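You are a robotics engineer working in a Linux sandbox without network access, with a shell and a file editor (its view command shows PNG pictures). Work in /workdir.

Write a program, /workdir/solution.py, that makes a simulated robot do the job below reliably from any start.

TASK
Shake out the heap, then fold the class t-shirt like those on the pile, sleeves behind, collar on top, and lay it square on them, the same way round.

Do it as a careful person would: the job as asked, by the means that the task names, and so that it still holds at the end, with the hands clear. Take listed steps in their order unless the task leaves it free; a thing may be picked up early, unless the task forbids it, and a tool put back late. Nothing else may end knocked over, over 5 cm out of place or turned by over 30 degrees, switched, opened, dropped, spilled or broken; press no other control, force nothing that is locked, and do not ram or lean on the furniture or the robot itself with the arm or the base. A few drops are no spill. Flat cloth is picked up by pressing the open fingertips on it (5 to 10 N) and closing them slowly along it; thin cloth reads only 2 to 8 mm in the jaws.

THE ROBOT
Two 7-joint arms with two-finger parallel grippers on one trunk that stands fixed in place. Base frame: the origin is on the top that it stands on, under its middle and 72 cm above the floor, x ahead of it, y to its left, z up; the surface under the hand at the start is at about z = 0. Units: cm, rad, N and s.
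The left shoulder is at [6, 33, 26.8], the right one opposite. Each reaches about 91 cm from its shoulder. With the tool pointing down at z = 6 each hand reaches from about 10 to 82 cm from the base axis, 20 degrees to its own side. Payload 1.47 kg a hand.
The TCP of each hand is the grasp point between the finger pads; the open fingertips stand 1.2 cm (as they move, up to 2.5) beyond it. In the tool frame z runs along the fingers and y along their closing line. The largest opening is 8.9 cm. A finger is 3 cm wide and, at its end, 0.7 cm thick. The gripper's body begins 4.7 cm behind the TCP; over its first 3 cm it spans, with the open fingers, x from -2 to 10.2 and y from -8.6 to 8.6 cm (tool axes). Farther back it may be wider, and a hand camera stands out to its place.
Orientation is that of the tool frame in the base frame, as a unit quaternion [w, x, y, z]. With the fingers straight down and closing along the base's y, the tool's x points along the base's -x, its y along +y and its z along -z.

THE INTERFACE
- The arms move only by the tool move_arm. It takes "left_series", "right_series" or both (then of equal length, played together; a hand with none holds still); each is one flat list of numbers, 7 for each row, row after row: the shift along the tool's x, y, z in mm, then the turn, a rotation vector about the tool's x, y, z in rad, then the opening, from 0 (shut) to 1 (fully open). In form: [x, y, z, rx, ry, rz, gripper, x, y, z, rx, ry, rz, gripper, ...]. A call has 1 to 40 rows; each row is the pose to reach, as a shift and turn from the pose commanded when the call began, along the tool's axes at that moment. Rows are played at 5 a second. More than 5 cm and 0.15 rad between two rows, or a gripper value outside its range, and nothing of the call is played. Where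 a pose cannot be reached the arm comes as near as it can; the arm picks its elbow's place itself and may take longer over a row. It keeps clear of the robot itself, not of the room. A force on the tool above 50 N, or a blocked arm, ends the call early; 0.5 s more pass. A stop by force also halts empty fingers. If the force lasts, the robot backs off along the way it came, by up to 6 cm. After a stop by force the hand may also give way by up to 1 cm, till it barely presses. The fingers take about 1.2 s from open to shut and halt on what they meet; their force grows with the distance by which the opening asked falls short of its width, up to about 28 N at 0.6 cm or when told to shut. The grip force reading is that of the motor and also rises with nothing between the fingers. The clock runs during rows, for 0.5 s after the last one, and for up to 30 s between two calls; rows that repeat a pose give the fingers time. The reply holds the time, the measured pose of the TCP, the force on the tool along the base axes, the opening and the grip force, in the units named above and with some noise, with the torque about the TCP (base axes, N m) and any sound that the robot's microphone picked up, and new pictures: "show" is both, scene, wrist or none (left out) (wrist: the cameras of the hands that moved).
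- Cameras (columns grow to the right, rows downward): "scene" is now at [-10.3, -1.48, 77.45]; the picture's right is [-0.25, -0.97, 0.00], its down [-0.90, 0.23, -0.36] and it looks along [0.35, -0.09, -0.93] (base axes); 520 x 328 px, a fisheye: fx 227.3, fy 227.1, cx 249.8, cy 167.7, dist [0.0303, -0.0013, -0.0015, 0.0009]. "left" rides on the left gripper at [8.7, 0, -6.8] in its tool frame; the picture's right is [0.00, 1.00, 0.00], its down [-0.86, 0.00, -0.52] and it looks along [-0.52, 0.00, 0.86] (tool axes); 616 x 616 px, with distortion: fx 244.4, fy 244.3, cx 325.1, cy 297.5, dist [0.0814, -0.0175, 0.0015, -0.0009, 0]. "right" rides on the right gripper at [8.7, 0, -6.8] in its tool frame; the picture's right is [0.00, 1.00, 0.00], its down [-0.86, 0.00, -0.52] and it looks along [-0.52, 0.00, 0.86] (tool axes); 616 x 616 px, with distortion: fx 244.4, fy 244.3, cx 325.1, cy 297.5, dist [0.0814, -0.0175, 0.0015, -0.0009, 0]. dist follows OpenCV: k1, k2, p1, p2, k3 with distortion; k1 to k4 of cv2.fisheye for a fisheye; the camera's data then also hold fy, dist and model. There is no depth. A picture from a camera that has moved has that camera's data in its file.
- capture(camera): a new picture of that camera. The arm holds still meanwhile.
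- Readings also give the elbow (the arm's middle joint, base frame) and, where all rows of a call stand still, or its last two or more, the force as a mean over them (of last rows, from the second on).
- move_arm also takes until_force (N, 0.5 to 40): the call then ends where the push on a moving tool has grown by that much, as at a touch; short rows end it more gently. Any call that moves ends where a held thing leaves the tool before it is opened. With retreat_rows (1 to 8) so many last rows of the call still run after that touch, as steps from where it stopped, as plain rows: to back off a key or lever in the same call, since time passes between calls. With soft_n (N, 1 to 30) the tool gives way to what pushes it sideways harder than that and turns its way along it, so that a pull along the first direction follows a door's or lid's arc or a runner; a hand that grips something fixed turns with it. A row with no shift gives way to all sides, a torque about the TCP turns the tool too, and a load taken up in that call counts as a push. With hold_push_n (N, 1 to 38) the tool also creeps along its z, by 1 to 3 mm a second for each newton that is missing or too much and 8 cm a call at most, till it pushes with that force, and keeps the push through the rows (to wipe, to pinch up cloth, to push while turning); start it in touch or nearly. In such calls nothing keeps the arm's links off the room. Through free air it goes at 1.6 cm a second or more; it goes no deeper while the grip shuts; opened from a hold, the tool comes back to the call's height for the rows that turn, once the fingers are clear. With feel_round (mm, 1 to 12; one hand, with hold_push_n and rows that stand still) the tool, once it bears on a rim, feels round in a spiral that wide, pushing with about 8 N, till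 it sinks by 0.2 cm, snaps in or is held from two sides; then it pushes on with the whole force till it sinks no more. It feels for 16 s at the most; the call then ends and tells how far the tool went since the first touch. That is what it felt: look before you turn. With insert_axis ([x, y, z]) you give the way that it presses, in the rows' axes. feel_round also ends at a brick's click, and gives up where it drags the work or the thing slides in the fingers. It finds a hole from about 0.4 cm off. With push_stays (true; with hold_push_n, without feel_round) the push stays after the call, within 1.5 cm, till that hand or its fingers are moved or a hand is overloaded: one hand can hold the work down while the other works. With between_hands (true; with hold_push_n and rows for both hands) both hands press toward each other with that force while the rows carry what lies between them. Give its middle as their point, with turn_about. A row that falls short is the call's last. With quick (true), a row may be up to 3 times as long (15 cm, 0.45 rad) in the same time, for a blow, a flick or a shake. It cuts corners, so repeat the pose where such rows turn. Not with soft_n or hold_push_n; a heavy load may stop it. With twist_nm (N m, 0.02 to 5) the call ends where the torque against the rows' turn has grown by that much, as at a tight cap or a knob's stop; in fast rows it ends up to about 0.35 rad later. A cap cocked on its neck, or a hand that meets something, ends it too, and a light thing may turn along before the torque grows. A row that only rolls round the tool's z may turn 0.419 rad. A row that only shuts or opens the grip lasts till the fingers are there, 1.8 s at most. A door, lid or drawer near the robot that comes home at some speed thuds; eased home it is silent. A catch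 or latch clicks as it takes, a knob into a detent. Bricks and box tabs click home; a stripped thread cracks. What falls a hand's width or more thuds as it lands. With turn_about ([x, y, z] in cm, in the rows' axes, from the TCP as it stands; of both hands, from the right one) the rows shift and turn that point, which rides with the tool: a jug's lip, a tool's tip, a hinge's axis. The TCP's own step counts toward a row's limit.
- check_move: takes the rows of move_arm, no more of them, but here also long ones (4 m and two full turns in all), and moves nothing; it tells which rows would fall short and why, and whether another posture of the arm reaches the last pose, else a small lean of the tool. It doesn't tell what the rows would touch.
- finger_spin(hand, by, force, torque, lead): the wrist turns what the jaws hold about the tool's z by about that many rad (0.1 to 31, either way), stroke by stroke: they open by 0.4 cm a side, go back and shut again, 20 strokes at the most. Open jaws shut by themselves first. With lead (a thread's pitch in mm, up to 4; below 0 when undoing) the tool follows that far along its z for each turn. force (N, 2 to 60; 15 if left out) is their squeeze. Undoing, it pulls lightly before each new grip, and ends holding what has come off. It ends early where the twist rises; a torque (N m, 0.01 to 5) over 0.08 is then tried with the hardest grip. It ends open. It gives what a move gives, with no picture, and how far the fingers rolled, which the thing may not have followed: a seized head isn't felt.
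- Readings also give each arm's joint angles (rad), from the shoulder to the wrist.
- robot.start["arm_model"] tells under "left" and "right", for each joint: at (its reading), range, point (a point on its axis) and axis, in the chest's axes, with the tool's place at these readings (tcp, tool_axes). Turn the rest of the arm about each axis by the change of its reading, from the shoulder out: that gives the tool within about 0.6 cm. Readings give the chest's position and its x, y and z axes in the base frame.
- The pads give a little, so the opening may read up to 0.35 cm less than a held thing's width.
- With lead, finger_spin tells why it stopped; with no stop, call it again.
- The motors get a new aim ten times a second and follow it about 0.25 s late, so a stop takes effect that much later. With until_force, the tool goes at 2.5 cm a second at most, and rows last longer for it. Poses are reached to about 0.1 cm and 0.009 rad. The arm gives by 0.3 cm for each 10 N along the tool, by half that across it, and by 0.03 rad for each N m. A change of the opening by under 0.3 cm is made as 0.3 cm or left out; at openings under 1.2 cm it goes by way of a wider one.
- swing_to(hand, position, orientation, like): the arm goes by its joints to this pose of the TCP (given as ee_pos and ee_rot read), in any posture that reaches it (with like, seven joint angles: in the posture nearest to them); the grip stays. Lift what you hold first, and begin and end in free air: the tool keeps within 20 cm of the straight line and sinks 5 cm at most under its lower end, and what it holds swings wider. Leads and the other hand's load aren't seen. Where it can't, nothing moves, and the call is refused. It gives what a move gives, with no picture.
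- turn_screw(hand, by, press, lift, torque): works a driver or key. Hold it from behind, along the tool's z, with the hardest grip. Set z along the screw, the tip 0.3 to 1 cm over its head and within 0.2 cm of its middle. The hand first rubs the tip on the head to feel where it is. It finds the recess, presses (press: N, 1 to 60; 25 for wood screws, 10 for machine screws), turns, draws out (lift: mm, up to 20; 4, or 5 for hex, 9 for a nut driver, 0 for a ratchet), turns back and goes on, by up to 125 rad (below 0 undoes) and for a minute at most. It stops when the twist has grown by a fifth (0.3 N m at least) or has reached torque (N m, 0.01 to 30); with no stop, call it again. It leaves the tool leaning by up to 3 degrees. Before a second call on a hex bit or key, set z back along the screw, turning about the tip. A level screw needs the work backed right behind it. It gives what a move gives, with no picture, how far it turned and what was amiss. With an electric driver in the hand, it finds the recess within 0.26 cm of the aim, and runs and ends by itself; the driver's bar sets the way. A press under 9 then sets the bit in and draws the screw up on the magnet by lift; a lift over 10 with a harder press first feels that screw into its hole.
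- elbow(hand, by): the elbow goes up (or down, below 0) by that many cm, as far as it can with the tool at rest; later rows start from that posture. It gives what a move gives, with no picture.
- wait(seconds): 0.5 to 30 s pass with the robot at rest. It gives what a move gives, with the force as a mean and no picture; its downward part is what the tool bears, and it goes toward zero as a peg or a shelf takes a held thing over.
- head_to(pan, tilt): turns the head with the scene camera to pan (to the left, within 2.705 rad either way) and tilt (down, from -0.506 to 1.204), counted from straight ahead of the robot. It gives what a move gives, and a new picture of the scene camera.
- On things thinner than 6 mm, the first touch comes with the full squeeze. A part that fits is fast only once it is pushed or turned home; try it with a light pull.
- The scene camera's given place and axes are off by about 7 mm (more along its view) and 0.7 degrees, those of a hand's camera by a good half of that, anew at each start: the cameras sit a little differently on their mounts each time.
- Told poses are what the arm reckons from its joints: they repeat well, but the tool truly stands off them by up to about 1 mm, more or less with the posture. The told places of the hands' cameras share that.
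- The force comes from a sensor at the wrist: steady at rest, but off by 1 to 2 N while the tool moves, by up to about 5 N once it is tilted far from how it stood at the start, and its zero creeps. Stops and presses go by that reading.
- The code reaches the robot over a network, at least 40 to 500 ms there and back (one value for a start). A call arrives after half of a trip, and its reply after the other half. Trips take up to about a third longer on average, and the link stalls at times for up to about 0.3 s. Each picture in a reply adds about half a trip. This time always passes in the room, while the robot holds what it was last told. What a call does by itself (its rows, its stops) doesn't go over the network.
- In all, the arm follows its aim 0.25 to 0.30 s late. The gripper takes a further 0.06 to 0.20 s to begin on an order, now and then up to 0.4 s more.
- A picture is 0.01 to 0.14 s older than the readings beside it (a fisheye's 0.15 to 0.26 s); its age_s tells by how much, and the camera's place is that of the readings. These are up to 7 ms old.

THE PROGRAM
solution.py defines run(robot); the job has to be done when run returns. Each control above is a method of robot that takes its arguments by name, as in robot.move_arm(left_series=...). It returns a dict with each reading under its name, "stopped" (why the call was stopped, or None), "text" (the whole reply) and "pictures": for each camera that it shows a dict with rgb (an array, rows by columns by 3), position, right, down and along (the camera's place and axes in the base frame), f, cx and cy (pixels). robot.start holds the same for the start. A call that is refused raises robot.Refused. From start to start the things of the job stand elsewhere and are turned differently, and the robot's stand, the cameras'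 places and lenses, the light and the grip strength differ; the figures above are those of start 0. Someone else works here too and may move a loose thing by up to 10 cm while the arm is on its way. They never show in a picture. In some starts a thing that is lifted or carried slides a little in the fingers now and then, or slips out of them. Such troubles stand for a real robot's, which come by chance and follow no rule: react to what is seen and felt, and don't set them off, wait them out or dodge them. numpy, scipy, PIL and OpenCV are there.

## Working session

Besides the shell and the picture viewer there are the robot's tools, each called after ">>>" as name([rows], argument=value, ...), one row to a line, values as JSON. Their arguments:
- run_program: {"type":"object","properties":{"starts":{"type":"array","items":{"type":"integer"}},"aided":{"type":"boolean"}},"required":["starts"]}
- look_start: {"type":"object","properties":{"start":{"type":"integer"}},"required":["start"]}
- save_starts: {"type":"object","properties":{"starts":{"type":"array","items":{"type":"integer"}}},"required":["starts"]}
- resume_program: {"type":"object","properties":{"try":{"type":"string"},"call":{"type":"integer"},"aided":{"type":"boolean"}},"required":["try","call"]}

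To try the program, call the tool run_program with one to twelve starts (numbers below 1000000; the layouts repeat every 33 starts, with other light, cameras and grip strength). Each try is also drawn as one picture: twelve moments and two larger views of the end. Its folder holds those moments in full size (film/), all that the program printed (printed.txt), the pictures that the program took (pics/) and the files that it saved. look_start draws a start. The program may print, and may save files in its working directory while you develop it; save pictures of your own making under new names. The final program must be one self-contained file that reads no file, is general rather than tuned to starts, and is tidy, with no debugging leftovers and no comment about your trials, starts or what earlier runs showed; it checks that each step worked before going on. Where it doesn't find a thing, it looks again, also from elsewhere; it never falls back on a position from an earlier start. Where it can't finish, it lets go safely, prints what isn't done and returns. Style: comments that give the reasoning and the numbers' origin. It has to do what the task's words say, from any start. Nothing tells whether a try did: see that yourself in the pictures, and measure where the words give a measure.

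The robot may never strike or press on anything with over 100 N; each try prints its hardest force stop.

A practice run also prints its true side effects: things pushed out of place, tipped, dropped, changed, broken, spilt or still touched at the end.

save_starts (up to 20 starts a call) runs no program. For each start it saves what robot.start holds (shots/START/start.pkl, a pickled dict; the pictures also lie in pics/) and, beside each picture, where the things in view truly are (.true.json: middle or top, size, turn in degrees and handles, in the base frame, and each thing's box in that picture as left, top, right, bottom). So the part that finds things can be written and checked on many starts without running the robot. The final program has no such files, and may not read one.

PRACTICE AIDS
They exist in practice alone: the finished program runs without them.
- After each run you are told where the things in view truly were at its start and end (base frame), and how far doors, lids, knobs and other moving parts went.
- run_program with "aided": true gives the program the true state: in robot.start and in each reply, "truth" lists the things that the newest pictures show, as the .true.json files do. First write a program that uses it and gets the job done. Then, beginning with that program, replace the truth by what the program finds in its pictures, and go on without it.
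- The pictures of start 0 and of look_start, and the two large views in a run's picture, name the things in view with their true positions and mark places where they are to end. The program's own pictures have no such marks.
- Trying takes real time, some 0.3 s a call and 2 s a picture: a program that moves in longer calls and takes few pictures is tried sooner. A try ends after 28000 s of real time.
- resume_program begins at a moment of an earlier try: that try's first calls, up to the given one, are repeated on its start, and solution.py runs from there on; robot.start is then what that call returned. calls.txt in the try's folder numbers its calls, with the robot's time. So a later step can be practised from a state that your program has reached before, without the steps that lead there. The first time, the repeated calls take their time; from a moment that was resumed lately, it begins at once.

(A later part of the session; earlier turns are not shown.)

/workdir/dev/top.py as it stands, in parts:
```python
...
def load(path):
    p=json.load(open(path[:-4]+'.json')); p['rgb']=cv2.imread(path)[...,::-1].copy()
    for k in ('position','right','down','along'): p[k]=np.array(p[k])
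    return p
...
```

View /workdir/v/a.jpg

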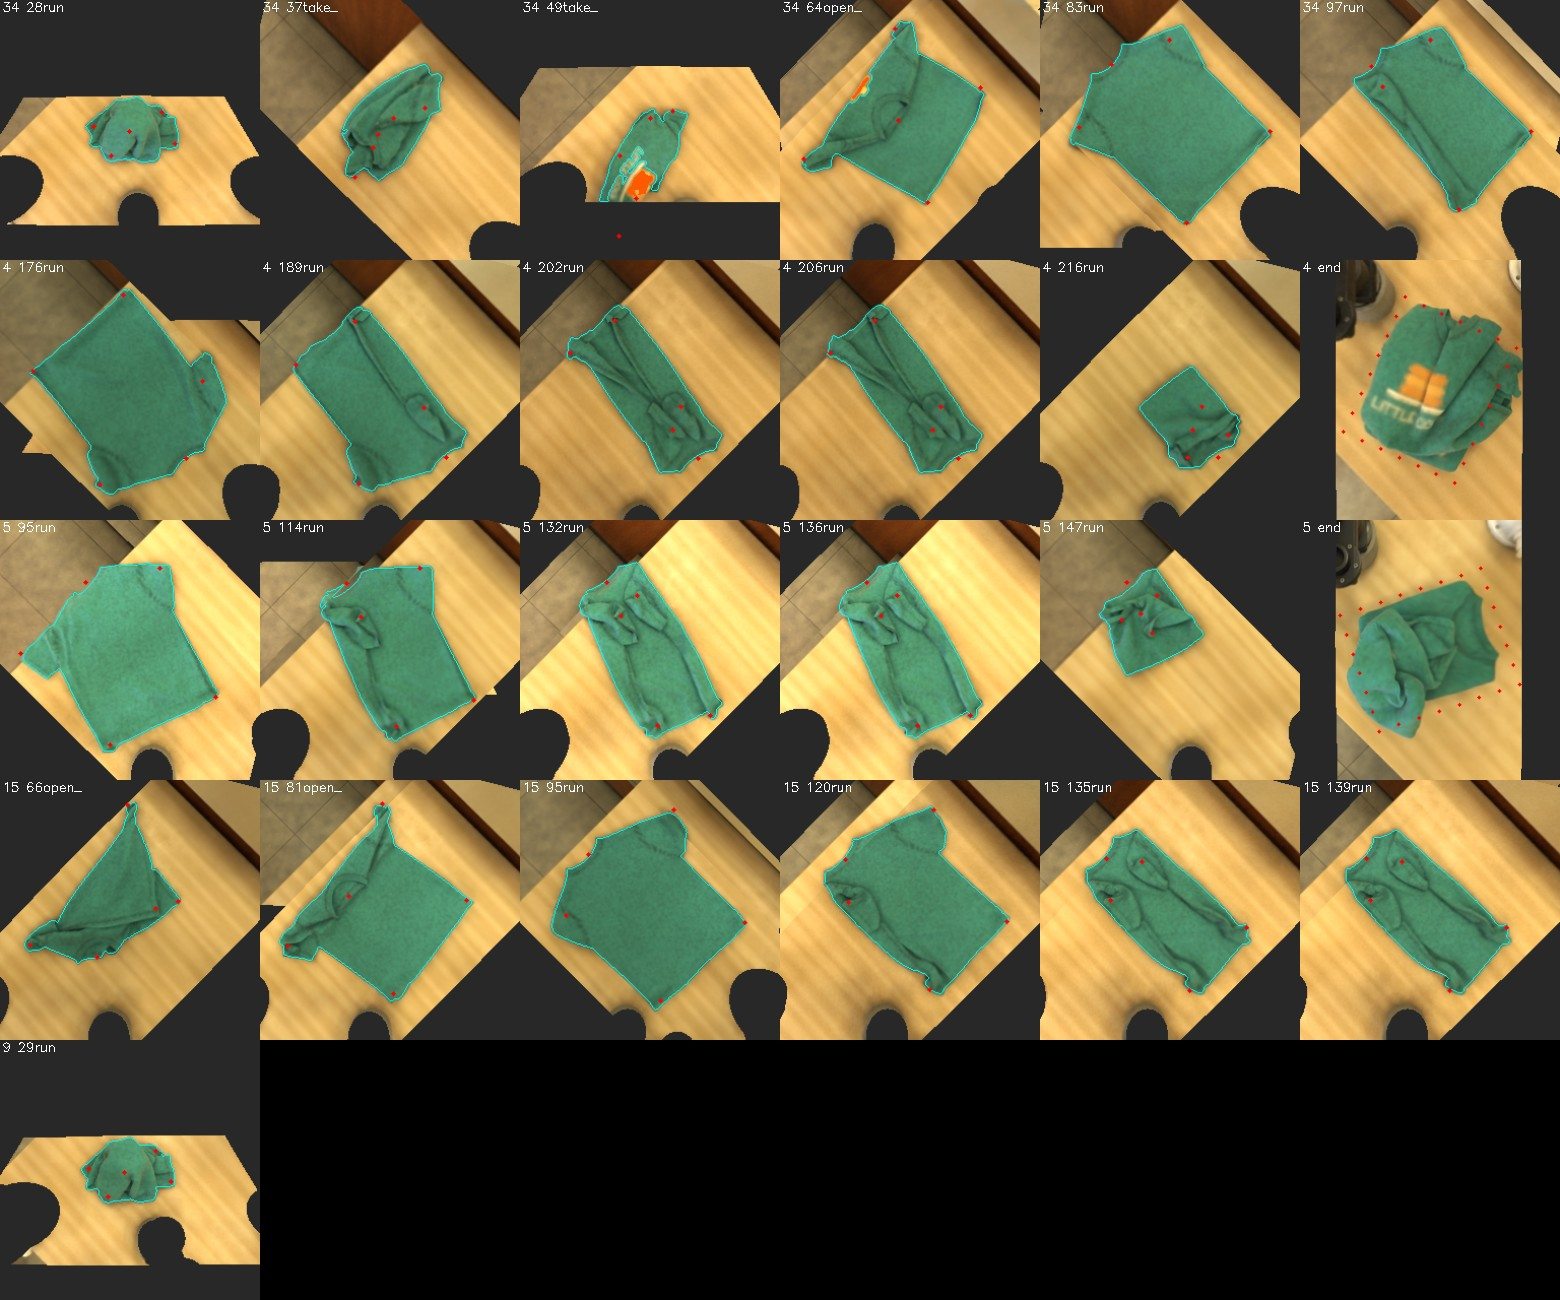

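View /workdir/v/b.jpg

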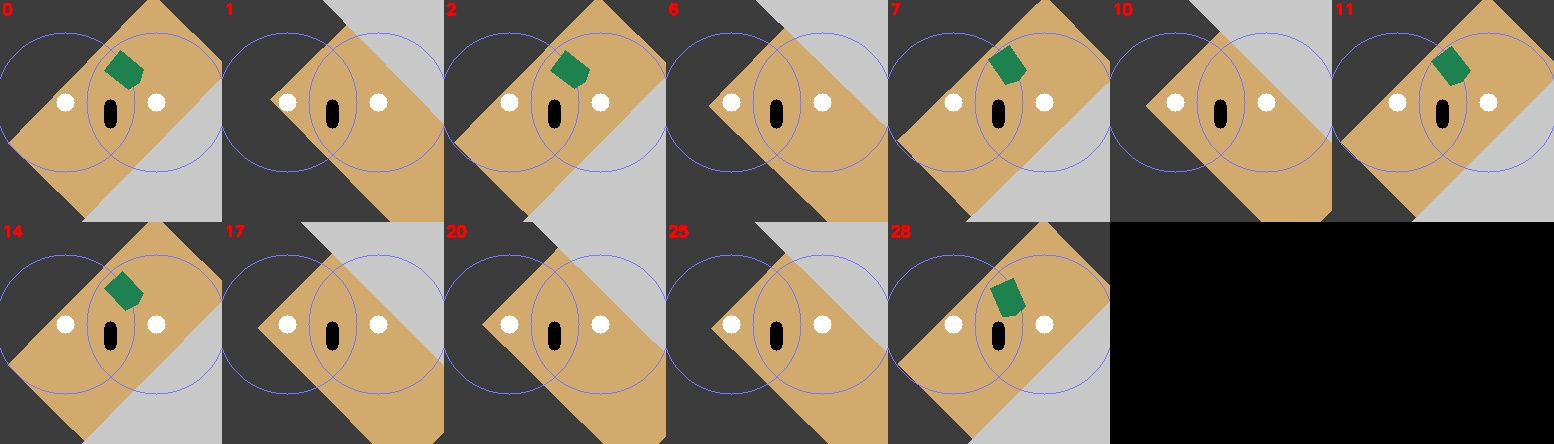

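```bash
cd /workdir; for s in 4 5 34 15 3; do echo == $s; sed -n '/FLAT/,$p' runs/010_start$s/log.txt | grep 'pinch<\|move<carry\|move<fold\|hand' | grep -v follow | sed -e 's/ q[-0-9.,]*//g; s/\[[0-9]* t=[0-9.]*\]//' | cut -c1-130; done; grep -A3 -B1 'final' runs/010_start{4,5,34,15}/log.txt | grep final; python3 - <<'E'
import pickle,glob,numpy as np
for f in sorted(glob.glob('runs/010*/state.pkl')):
    d=pickle.load(open(f,'rb')); print(f, np.degrees(np.arctan2(d['table']['normals'][0,1],d['table']['normals'][0,0])).round(), d['table']['limits'], d['table']['walls'], d['pile'])
E
grep -h '^pile' runs/0{08,09,10,11}*/log.txt | cut -c1-60 | sort | awk '{print $2,$3,$4}' | tr '\n' ';'
```

```text
== 4
   two hands, cost 1.6
181  pinch<fold_over L 54.2,-1.7,2.8 w0.8 F7 R 37.4,-21.0,2.9 w0.8 F8  
182  move<fold_over L 47.9,5.8,3.0 w0.45 F2 R 26.1,-7.8,3.3 w0.72 F16  
   two hands, cost 1.6
196  pinch<fold_over L 36.2,19.3,2.7 w0.28 F7 R 9.7,3.4,2.8 w0.33 F6  
197  move<fold_over L 42.4,12.2,3.4 w0.28 F13 R 22.1,-11.6,3.0 w0.33 F0  
   two hands, cost 2.8
210  pinch<fold_over L 42.7,15.6,3.0 w0.2 F7 R 51.6,5.2,3.0 w0.28 F6  
211  move<fold_over L 14.6,-7.3,5.2 w0.2 F-0 R 24.5,-17.6,4.6 w0.28 F0  left hand out of reach, approached as far as the arm can: 
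221  pinch<carry L 29.6,37.8,45.9 w3.0 F-0 R 32.8,-1.3,3.3 w0.85 F7  
222  move<carry L 29.6,37.8,45.9 w3.0 F-0 R 19.6,-12.5,33.7 w0.4 F-1  
226  move<carry L 29.6,37.8,45.9 w3.0 F0 R -27.5,-9.3,10.2 w0.35 F0  
== 5
   one hand, cost 0.0
100  pinch<fold_over L 29.6,37.8,46.0 w2.96 F-0 R 26.7,29.5,2.8 w0.32 F6  
101  move<fold_over L 29.6,37.8,46.0 w2.96 F-0 R 36.7,9.4,3.0 w0.32 F0  
   one hand, cost 0.0
106  pinch<fold_over L 29.6,37.8,46.0 w2.96 F-0 R 6.3,11.2,2.8 w0.36 F7  
107  move<fold_over L 29.6,37.8,46.0 w2.96 F-0 R 10.3,3.3,3.2 w0.36 F1  
   one hand, cost 0.0
116  pinch<fold_over L 47.5,-3.0,2.9 w0.48 F8 R 29.6,-37.8,46.0 w2.96 F0  
117  move<fold_over L 40.6,10.1,3.2 w0.4 F4 R 29.6,-37.8,46.0 w2.96 F0  
   one hand, cost 0.0
122  pinch<fold_over L 19.4,-14.2,2.7 w0.0 F7 R 29.6,-37.8,46.0 w2.96 F-0  
125  pinch<fold_over L 20.0,-12.8,2.7 w0.32 F6 R 29.6,-37.8,46.0 w2.96 F0  
126  move<fold_over L 15.2,-6.2,3.1 w0.28 F-0 R 29.6,-37.8,46.0 w2.96 F0  
   one hand, cost 0.0
143  pinch<fold_over L 29.6,37.8,46.0 w3.0 F-0 R 11.8,-1.8,2.7 w0.48 F6  
144  move<fold_over L 29.6,37.8,46.0 w3.0 F0 R 41.6,13.3,3.8 w0.44 F0  
149  pinch<carry L 29.6,37.8,46.0 w3.0 F-0 R 28.2,7.2,3.0 w0.72 F7  
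150  move<carry L 29.6,37.8,46.0 w3.0 F0 R 41.7,14.1,33.0 w0.68 F-1  
156  move<carry L 29.6,37.8,46.0 w3.0 F0 R -23.2,-6.3,11.2 w0.68 F14  
== 34
   two hands, cost 0.0
89  pinch<fold_over L 8.0,-11.3,2.8 w0.29 F8 R 25.9,15.0,2.9 w0.44 F7  
90  move<fold_over L 13.7,-16.5,3.2 w0.23 F7 R 38.5,3.4,3.4 w0.44 F14  
   two hands, cost 0.0
103  pinch<fold_over L 27.1,-29.0,2.7 w0.36 F7 R 51.1,-9.7,2.9 w0.88 F6  
104  move<fold_over L 21.2,-23.5,3.3 w0.36 F8 R 38.9,2.0,3.4 w0.44 F14  
105  move<let_go L 21.0,-23.5,10.7 w2.96 F-0 R 38.8,2.0,11.9 w3.0 F-1  left hand out of reach, approached as far as the arm can: r
    pic = self.photograph(hand, pose)
    self.travel(**{hand: pose})
    raise Setback(self.now["stopped"] or "a hand fell short of where it was sent")
<run_path>.Setback: a hand fell short of where it was sent
== 15
   one hand, cost 0.0
102  pinch<fold_over L 29.6,37.8,46.0 w2.96 F0 R 24.6,16.3,3.0 w0.2 F6  
103  move<fold_over L 29.6,37.8,46.0 w2.96 F0 R 35.6,4.5,3.0 w0.2 F-0  
   one hand, cost 1.6
111  pinch<fold_over L 6.5,-6.5,2.8 w0.28 F8 R 29.5,-37.8,46.0 w3.0 F-0  
112  move<fold_over L 12.3,-12.4,3.5 w0.28 F10 R 29.5,-37.8,46.0 w3.0 F-0  
   one hand, cost 0.0
122  pinch<fold_over L 29.6,37.7,45.9 w2.96 F0 R 50.0,-10.3,2.9 w0.36 F6  
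123  move<fold_over L 29.6,37.7,45.9 w2.96 F0 R 37.0,2.5,3.1 w0.36 F0  
   one hand, cost 0.0
128  pinch<fold_over L 29.6,37.7,45.9 w2.96 F0 R 26.0,-26.6,2.8 w0.2 F6  
129  move<fold_over L 29.6,37.7,45.9 w2.96 F0 R 19.9,-20.6,3.1 w0.16 F-0  
   one hand, cost 0.0
    raise Setback(self.now["stopped"] or "a hand fell short of where it was sent")
<run_path>.Setback: a hand fell short of where it was sent
== 3
   two hands, cost 0.0
108  pinch<fold_over L 23.2,20.6,2.7 w0.2 F7 R 7.7,10.2,3.0 w0.71 F7  
109  move<fold_over L 30.4,5.2,3.1 w0.2 F-0 R 12.4,-0.0,3.2 w0.32 F6  
   two hands, cost 0.0
117  pinch<fold_over L 36.1,-9.6,2.7 w0.15 F7 R 20.8,-17.3,2.8 w0.36 F6  
118  move<fold_over L 31.6,-0.5,3.0 w0.15 F1 R 15.6,-7.3,3.1 w0.32 F1  
   two hands, cost 1.6
134  pinch<fold_over L 10.8,2.4,3.4 w0.77 F7 R 16.8,-10.1,3.0 w0.24 F7  
135  move<fold_over L 36.7,14.9,4.1 w0.36 F0 R 42.6,1.9,4.0 w0.2 F1  
146  pinch<carry L 29.5,37.7,45.9 w3.04 F0 R 28.2,3.6,3.2 w0.71 F6  
147  move<carry L 29.5,37.7,45.9 w3.04 F0 R 42.8,10.1,33.4 w0.68 F-0  
154  move<carry L 29.5,37.7,45.9 w3.04 F0 R -23.1,-8.7,10.8 w0.65 F2  
runs/010_start4/log.txt:final 1 16.3,-15.3 39.3 2.7 0.6
runs/010_start4/log.txt:final -1 45.2,16.1 -155.7 -1.0 0.1
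runs/010_start5/log.txt:final 1 16.3,-15.9 39.3 2.4 0.0
runs/010_start5/log.txt:final -1 47.8,14.1 -155.7 -0.9 0.0
runs/010_start34/log.txt:final 1 14.3,-16.7 39.3 0.5 0.0
runs/010_start34/log.txt:final -1 42.1,8.2 -132.1 1.4 0.0
runs/010_start15/log.txt:final 1 16.3,-15.9 39.3 1.4 0.0
runs/010_start15/log.txt:final -1 43.5,9.5 -135.0 0.2 0.0
runs/010_start1/state.pkl 44.0 [ 36.5  26.  115.5  54. ] [3] (array([-26.67606926, -17.95089149]), array(-0.82884903), 21.54640007019043, 17.630268096923828, np.float64(4.800000000000003))
runs/010_start12/state.pkl 45.0 [ 40.5  26.  108.5  52. ] [3] (array([-18.85186386, -10.77034187]), array(-0.2449786), 21.888837814331055, 18.129535675048828, np.float64(5.0000000000000036))
runs/010_start13/state.pkl 45.0 [ 41.   26.  110.   53.5] [3] (array([-21.62265015,  -9.30757427]), array(-0.5807564), 21.743776321411133, 18.0730037689209, np.float64(5.800000000000004))
runs/010_start15/state.pkl 45.0 [ 40.   26.5 108.5  53. ] [3] (array([-15.8346138 , -10.08747673]), array(-0.86853932), 21.60970687866211, 17.763412475585938, np.float64(5.200000000000004))
runs/010_start3/state.pkl 45.0 [ 41.5  25.5 111.5  54.5] [3] (array([-20.06777573, -16.31066513]), array(-1.19780863), 21.924694061279297, 17.91629981994629, np.float64(4.800000000000003))
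runs/010_start34/state.pkl 45.0 [ 37.  26. 117.  54.] [3] (array([-26.40895462, -18.10527229]), array(-0.83798148), 21.49978256225586, 17.616071701049805, np.float64(5.100000000000003))
runs/010_start4/state.pkl 46.0 [ 41.5  26.  109.   53.5] [3] (array([-18.01145172, -13.65952587]), array(-0.42662749), 21.393611907958984, 17.75214385986328, np.float64(6.500000000000005))
runs/010_start5/state.pkl 45.0 [ 42.   26.  115.   54.5] [3] (array([-20.51116562, -14.05178928]), array(-1.24904572), 21.661602020263672, 17.708751678466797, np.float64(5.100000000000003))
runs/010_start6/state.pkl 45.0 [ 37.5  31.  115.5  50. ] [3] (array([-24.70307541,  -9.79447937]), array(-0.51914617), 21.61305046081543, 17.767974853515625, np.float64(5.400000000000004))
-15.8,-10.0 -51.3 ;-15.8,-10.1 -49.8 21.6,17.8,5.2;-15.9,-10.0 -50.2 21.7,17.9,5.0;-17.9,-13.6 -25.2 21.3,17.7,6.6;-18.0,-13.6 -25.2 ;-18.0,-13.7 -24.4 21.4,17.8,6.5;-18.8,-10.7 -14.0 21.8,18.1,5.2;-18.8,-10.8 -14.0 ;-18.9,-10.8 -14.0 21.9,18.1,5.0;-20.1,-16.3 -68.2 ;-20.1,-16.3 -68.2 22.0,18.0,4.6;-20.1,-16.3 -68.6 21.9,17.9,4.8;-20.2,-7.3 -39.4 21.3,18.3,5.4;-20.2,-7.4 -39.6 21.2,18.2,5.6;-20.3,-7.4 -38.7 ;-20.5,-14.0 -71.6 21.7,17.8,4.9;-20.5,-14.1 -71.6 ;-20.5,-14.1 -71.6 21.7,17.7,5.1;-21.5,-9.5 -32.5 21.8,18.1,5.7;-21.6,-9.3 -33.3 21.7,18.1,5.8;-22.2,-9.4 -13.7 ;-22.3,-9.5 -12.5 21.4,17.8,6.0;-22.3,-9.6 -11.9 21.6,17.8,5.9;-23.9,-3.3 -64.7 ;-23.9,-3.3 -64.7 21.6,17.8,4.8;-24.6,-9.8 -29.7 21.6,17.7,5.5;-24.6,-9.8 -31.0 ;-24.7,-9.8 -29.7 21.6,17.8,5.4;-26.4,-18.1 -48.0 21.5,17.6,5.1;-26.6,-17.9 -48.2 ;-26.7,-17.9 -48.2 21.4,17.7,4.8;-26.7,-18.0 -47.5 21.5,17.6,4.8;30.2,-10.4 -125.5 21.5,17.5,5.7;30.6,-9.1 -135.0 21.0,17.5,5.1;
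```

```bash
cd /workdir; python3 - <<'E'
import pickle,numpy as np
t=pickle.load(open('dev/tabs.pkl','rb'))
for s,d in t.items(): print(s, np.degrees(np.arctan2(d['normals'][0,1],d['normals'][0,0])).round(), d['limits'], d['walls'])
E
for s in 0 1 2 6 7 10 11 14 17 20 25 28; do echo $s $(ls runs/008_start$s/pics | head -12 | tr '\n' ' '); done | head -3; cat runs/008_start17/log.txt | head; cat runs/008_start17/printed.txt | head -20
```

```text
0 46.0 [36.5 68.5 44.  81.5] [2]
2 45.0 [35.5 67.5 43.  81. ] [2]
7 44.0 [35.5 67.5 44.  82. ] [2]
11 45.0 [36. 68. 44. 82.] [2]
14 45.0 [36.5 69.  44.5 83. ] [2]
28 45.0 [35.5 67.5 44.  81. ] [2]
1 44.0 [ 37.   26.5 115.5  53.5] [3]
10 45.0 [ 40.5  36.  108.   43. ] [3]
6 46.0 [ 37.5  32.  115.   49.5] [3]
17 45.0 [ 40.5  36.  108.   43. ] [3]
20 45.0 [ 41.   32.5 110.   48.5] [3]
25 45.0 [ 35.5  31.  114.   48.5] [3]
0 000_left.json 000_left.png 000_right.json 000_right.png 000_scene.json 000_scene.png 001_scene.json 001_scene.png 002_scene.json 002_scene.png 003_scene.json 003_scene.png
1 000_left.json 000_left.png 000_right.json 000_right.png 000_scene.json 000_scene.png 001_scene.json 001_scene.png 002_scene.json 002_scene.png 003_scene.json 003_scene.png
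2 000_left.json 000_left.png 000_right.json 000_right.png 000_scene.json 000_scene.png 001_scene.json 001_scene.png 002_scene.json 002_scene.png 003_scene.json 003_scene.png
1 [2 t=1.4] run<<module> L 40.1,49.9,32.3 w8.89 F-0 q-0.7,-0.3,0.2,2.1,0.1,1.4,2.6 R 46.2,1.5,31.9 w8.89 F0 q0.6,0.2,0.2,1.6,-0.0,1.4,-2.4  
2 [6 t=4.2] run<<module> L 40.1,49.9,32.3 w8.89 F0 q-0.7,-0.3,0.2,2.1,0.1,1.4,2.6 R 46.2,1.5,31.9 w8.89 F0 q0.6,0.2,0.2,1.6,-0.0,1.4,-2.4  
3 [9 t=8.3] run<<module> L 40.1,49.9,32.3 w8.89 F0 q-0.7,-0.3,0.2,2.1,0.1,1.4,2.6 R 46.2,1.5,31.9 w8.89 F-0 q0.6,0.2,0.2,1.6,-0.0,1.4,-2.4  
4 [11 t=11.9] run<<module> L 28.8,45.5,46.0 w3.0 F0 q-0.1,-0.6,-0.2,1.9,-0.1,1.9,-0.3 R 29.0,-45.4,46.0 w2.96 F0 q-0.2,-0.6,-0.2,1.9,-0.1,1.9,-0.3  
5 [12 t=12.9] run<<module> L 28.8,45.5,46.0 w3.0 F0 q-0.1,-0.6,-0.2,1.9,-0.1,1.9,-0.3 R 29.0,-45.4,46.0 w2.96 F0 q-0.2,-0.6,-0.2,1.9,-0.1,1.9,-0.3  
6 [12 t=13.9] run<<module> L 28.8,45.5,46.0 w3.0 F0 q-0.1,-0.6,-0.2,1.9,-0.1,1.9,-0.3 R 29.0,-45.4,46.0 w2.96 F0 q-0.2,-0.6,-0.2,1.9,-0.1,1.9,-0.3  
7 [14 t=15.1] run<<module> L 28.8,45.5,46.0 w3.0 F0 q-0.1,-0.6,-0.2,1.9,-0.1,1.9,-0.3 R 29.0,-45.4,46.0 w2.96 F-0 q-0.2,-0.6,-0.2,1.9,-0.1,1.9,-0.3  
8 [17 t=19.2] run<<module> L 28.8,45.5,46.0 w3.0 F0 q-0.1,-0.6,-0.2,1.9,-0.1,1.9,-0.3 R 29.0,-45.4,46.0 w2.96 F0 q-0.2,-0.6,-0.2,1.9,-0.1,1.9,-0.3  
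9 [20 t=21.9] run<<module> L 28.8,45.5,46.0 w3.0 F0 q-0.1,-0.6,-0.2,1.9,-0.1,1.9,-0.3 R 29.0,-45.4,46.0 w2.96 F0 q-0.2,-0.6,-0.2,1.9,-0.1,1.9,-0.3  
{'teal class t-shirt': {'name': 'teal class t-shirt', 'centre': [17.2, 8.6, 3.2], 'corners': [[18.8, 20.7, 0.4], [13.3, 19.2, 0.4], [12.6, -3.3, 0.8], [21.5, -1.4, 0.2]], 'top_z': 11.1, 'own_corners': [[11.1, 13.7, 0.1], [16.9, 9.3, 0.1], [14.1, -2.0, 0.1], [18.4, 18.0, 0.1]], 'lies_open': 0.21, 'neck': [21.8, 1.2, 0.5]}}
Traceback (most recent call last):
  File "solution.py", line 218, in run
    pile = max([t for t in tr.values() if 'fold' in t['name']], key=lambda t: t['centre'][2]); heap = [t for t in tr.values() if 'teal' in t['name']][0]
ValueError: max() iterable argument is empty
```

```bash
cd /workdir; grep -h KEYS runs/011*/log.txt | cut -c1-900 | head -3; cat runs/011*/log.txt | grep -v '^[0-9]' | grep -o '[lr]:[a-z ]*' | sort | uniq -c | sort -rn | head -20; grep -h -o 'approached as far.*' runs/010*/log.txt | cut -c1-200 | sort | uniq -c | sort -rn | head -8; mkdir -p old; cp -r src old/src010
```

```text
KEYS ['stopped', 'text', 'right hand would fall short', 'pictures'] "right hand would fall short: row 28, 29, 30, 31, 32, 33 (row 28: the arm would meet the robot's body; short by 0.5 cm and 0.0 rad; no clear posture reaches the last pose from here)"
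KEYS ['stopped', 'text', 'left hand would fall short', 'pictures'] "left hand would fall short: row 32, 33 (row 32: the arm would meet the robot's body; short by 0.9 cm and 0.0 rad; another posture of the arm reaches the last pose)"
KEYS ['stopped', 'text', 'right hand would fall short', 'pictures'] "right hand would fall short: row 28, 29, 30, 31, 32, 33 (row 28: the arm would meet the robot's body; short by 0.7 cm and 0.0 rad; no clear posture reaches the last pose from here)"
    104 l:body 
     64 r:body m
     62 l:joint 
     55 r:other arm m
      5 r:joint 
      4 r:the arm is stretched m
      4 l:other arm 
      3 l:other arm m
      1 approached as far as the arm can: row 8 (row 8: the arm would meet the other arm; short by 0.3 cm and 0.0 rad)
      1 approached as far as the arm can: row 7 (row 7: the arm would meet the other arm; short by 2.4 cm and 0.07 rad)
      1 approached as far as the arm can: row 7 (row 7: the arm would meet the other arm; short by 1.0 cm and 0.087 rad)
      1 approached as far as the arm can: row 4 (row 4: the arm would meet the other arm; short by 2.3 cm and 0.0 rad)
      1 approached as far as the arm can: row 20 (row 20: the arm would meet the other arm; short by 1.6 cm and 0.017 rad)
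      1 approached as far as the arm can: row 2 (row 2: the arm would meet the other arm; short by 2.9 cm and 0.0 rad)
      1 approached as far as the arm can: row 17 (row 17: joint 1 at its end (1 is at the shoulder); short by 2.7 cm and 0.052 rad)
      1 approached as far as the arm can: row 15 (row 15: the arm would meet the other arm; short by 1.6 cm and 0.0 rad)
```

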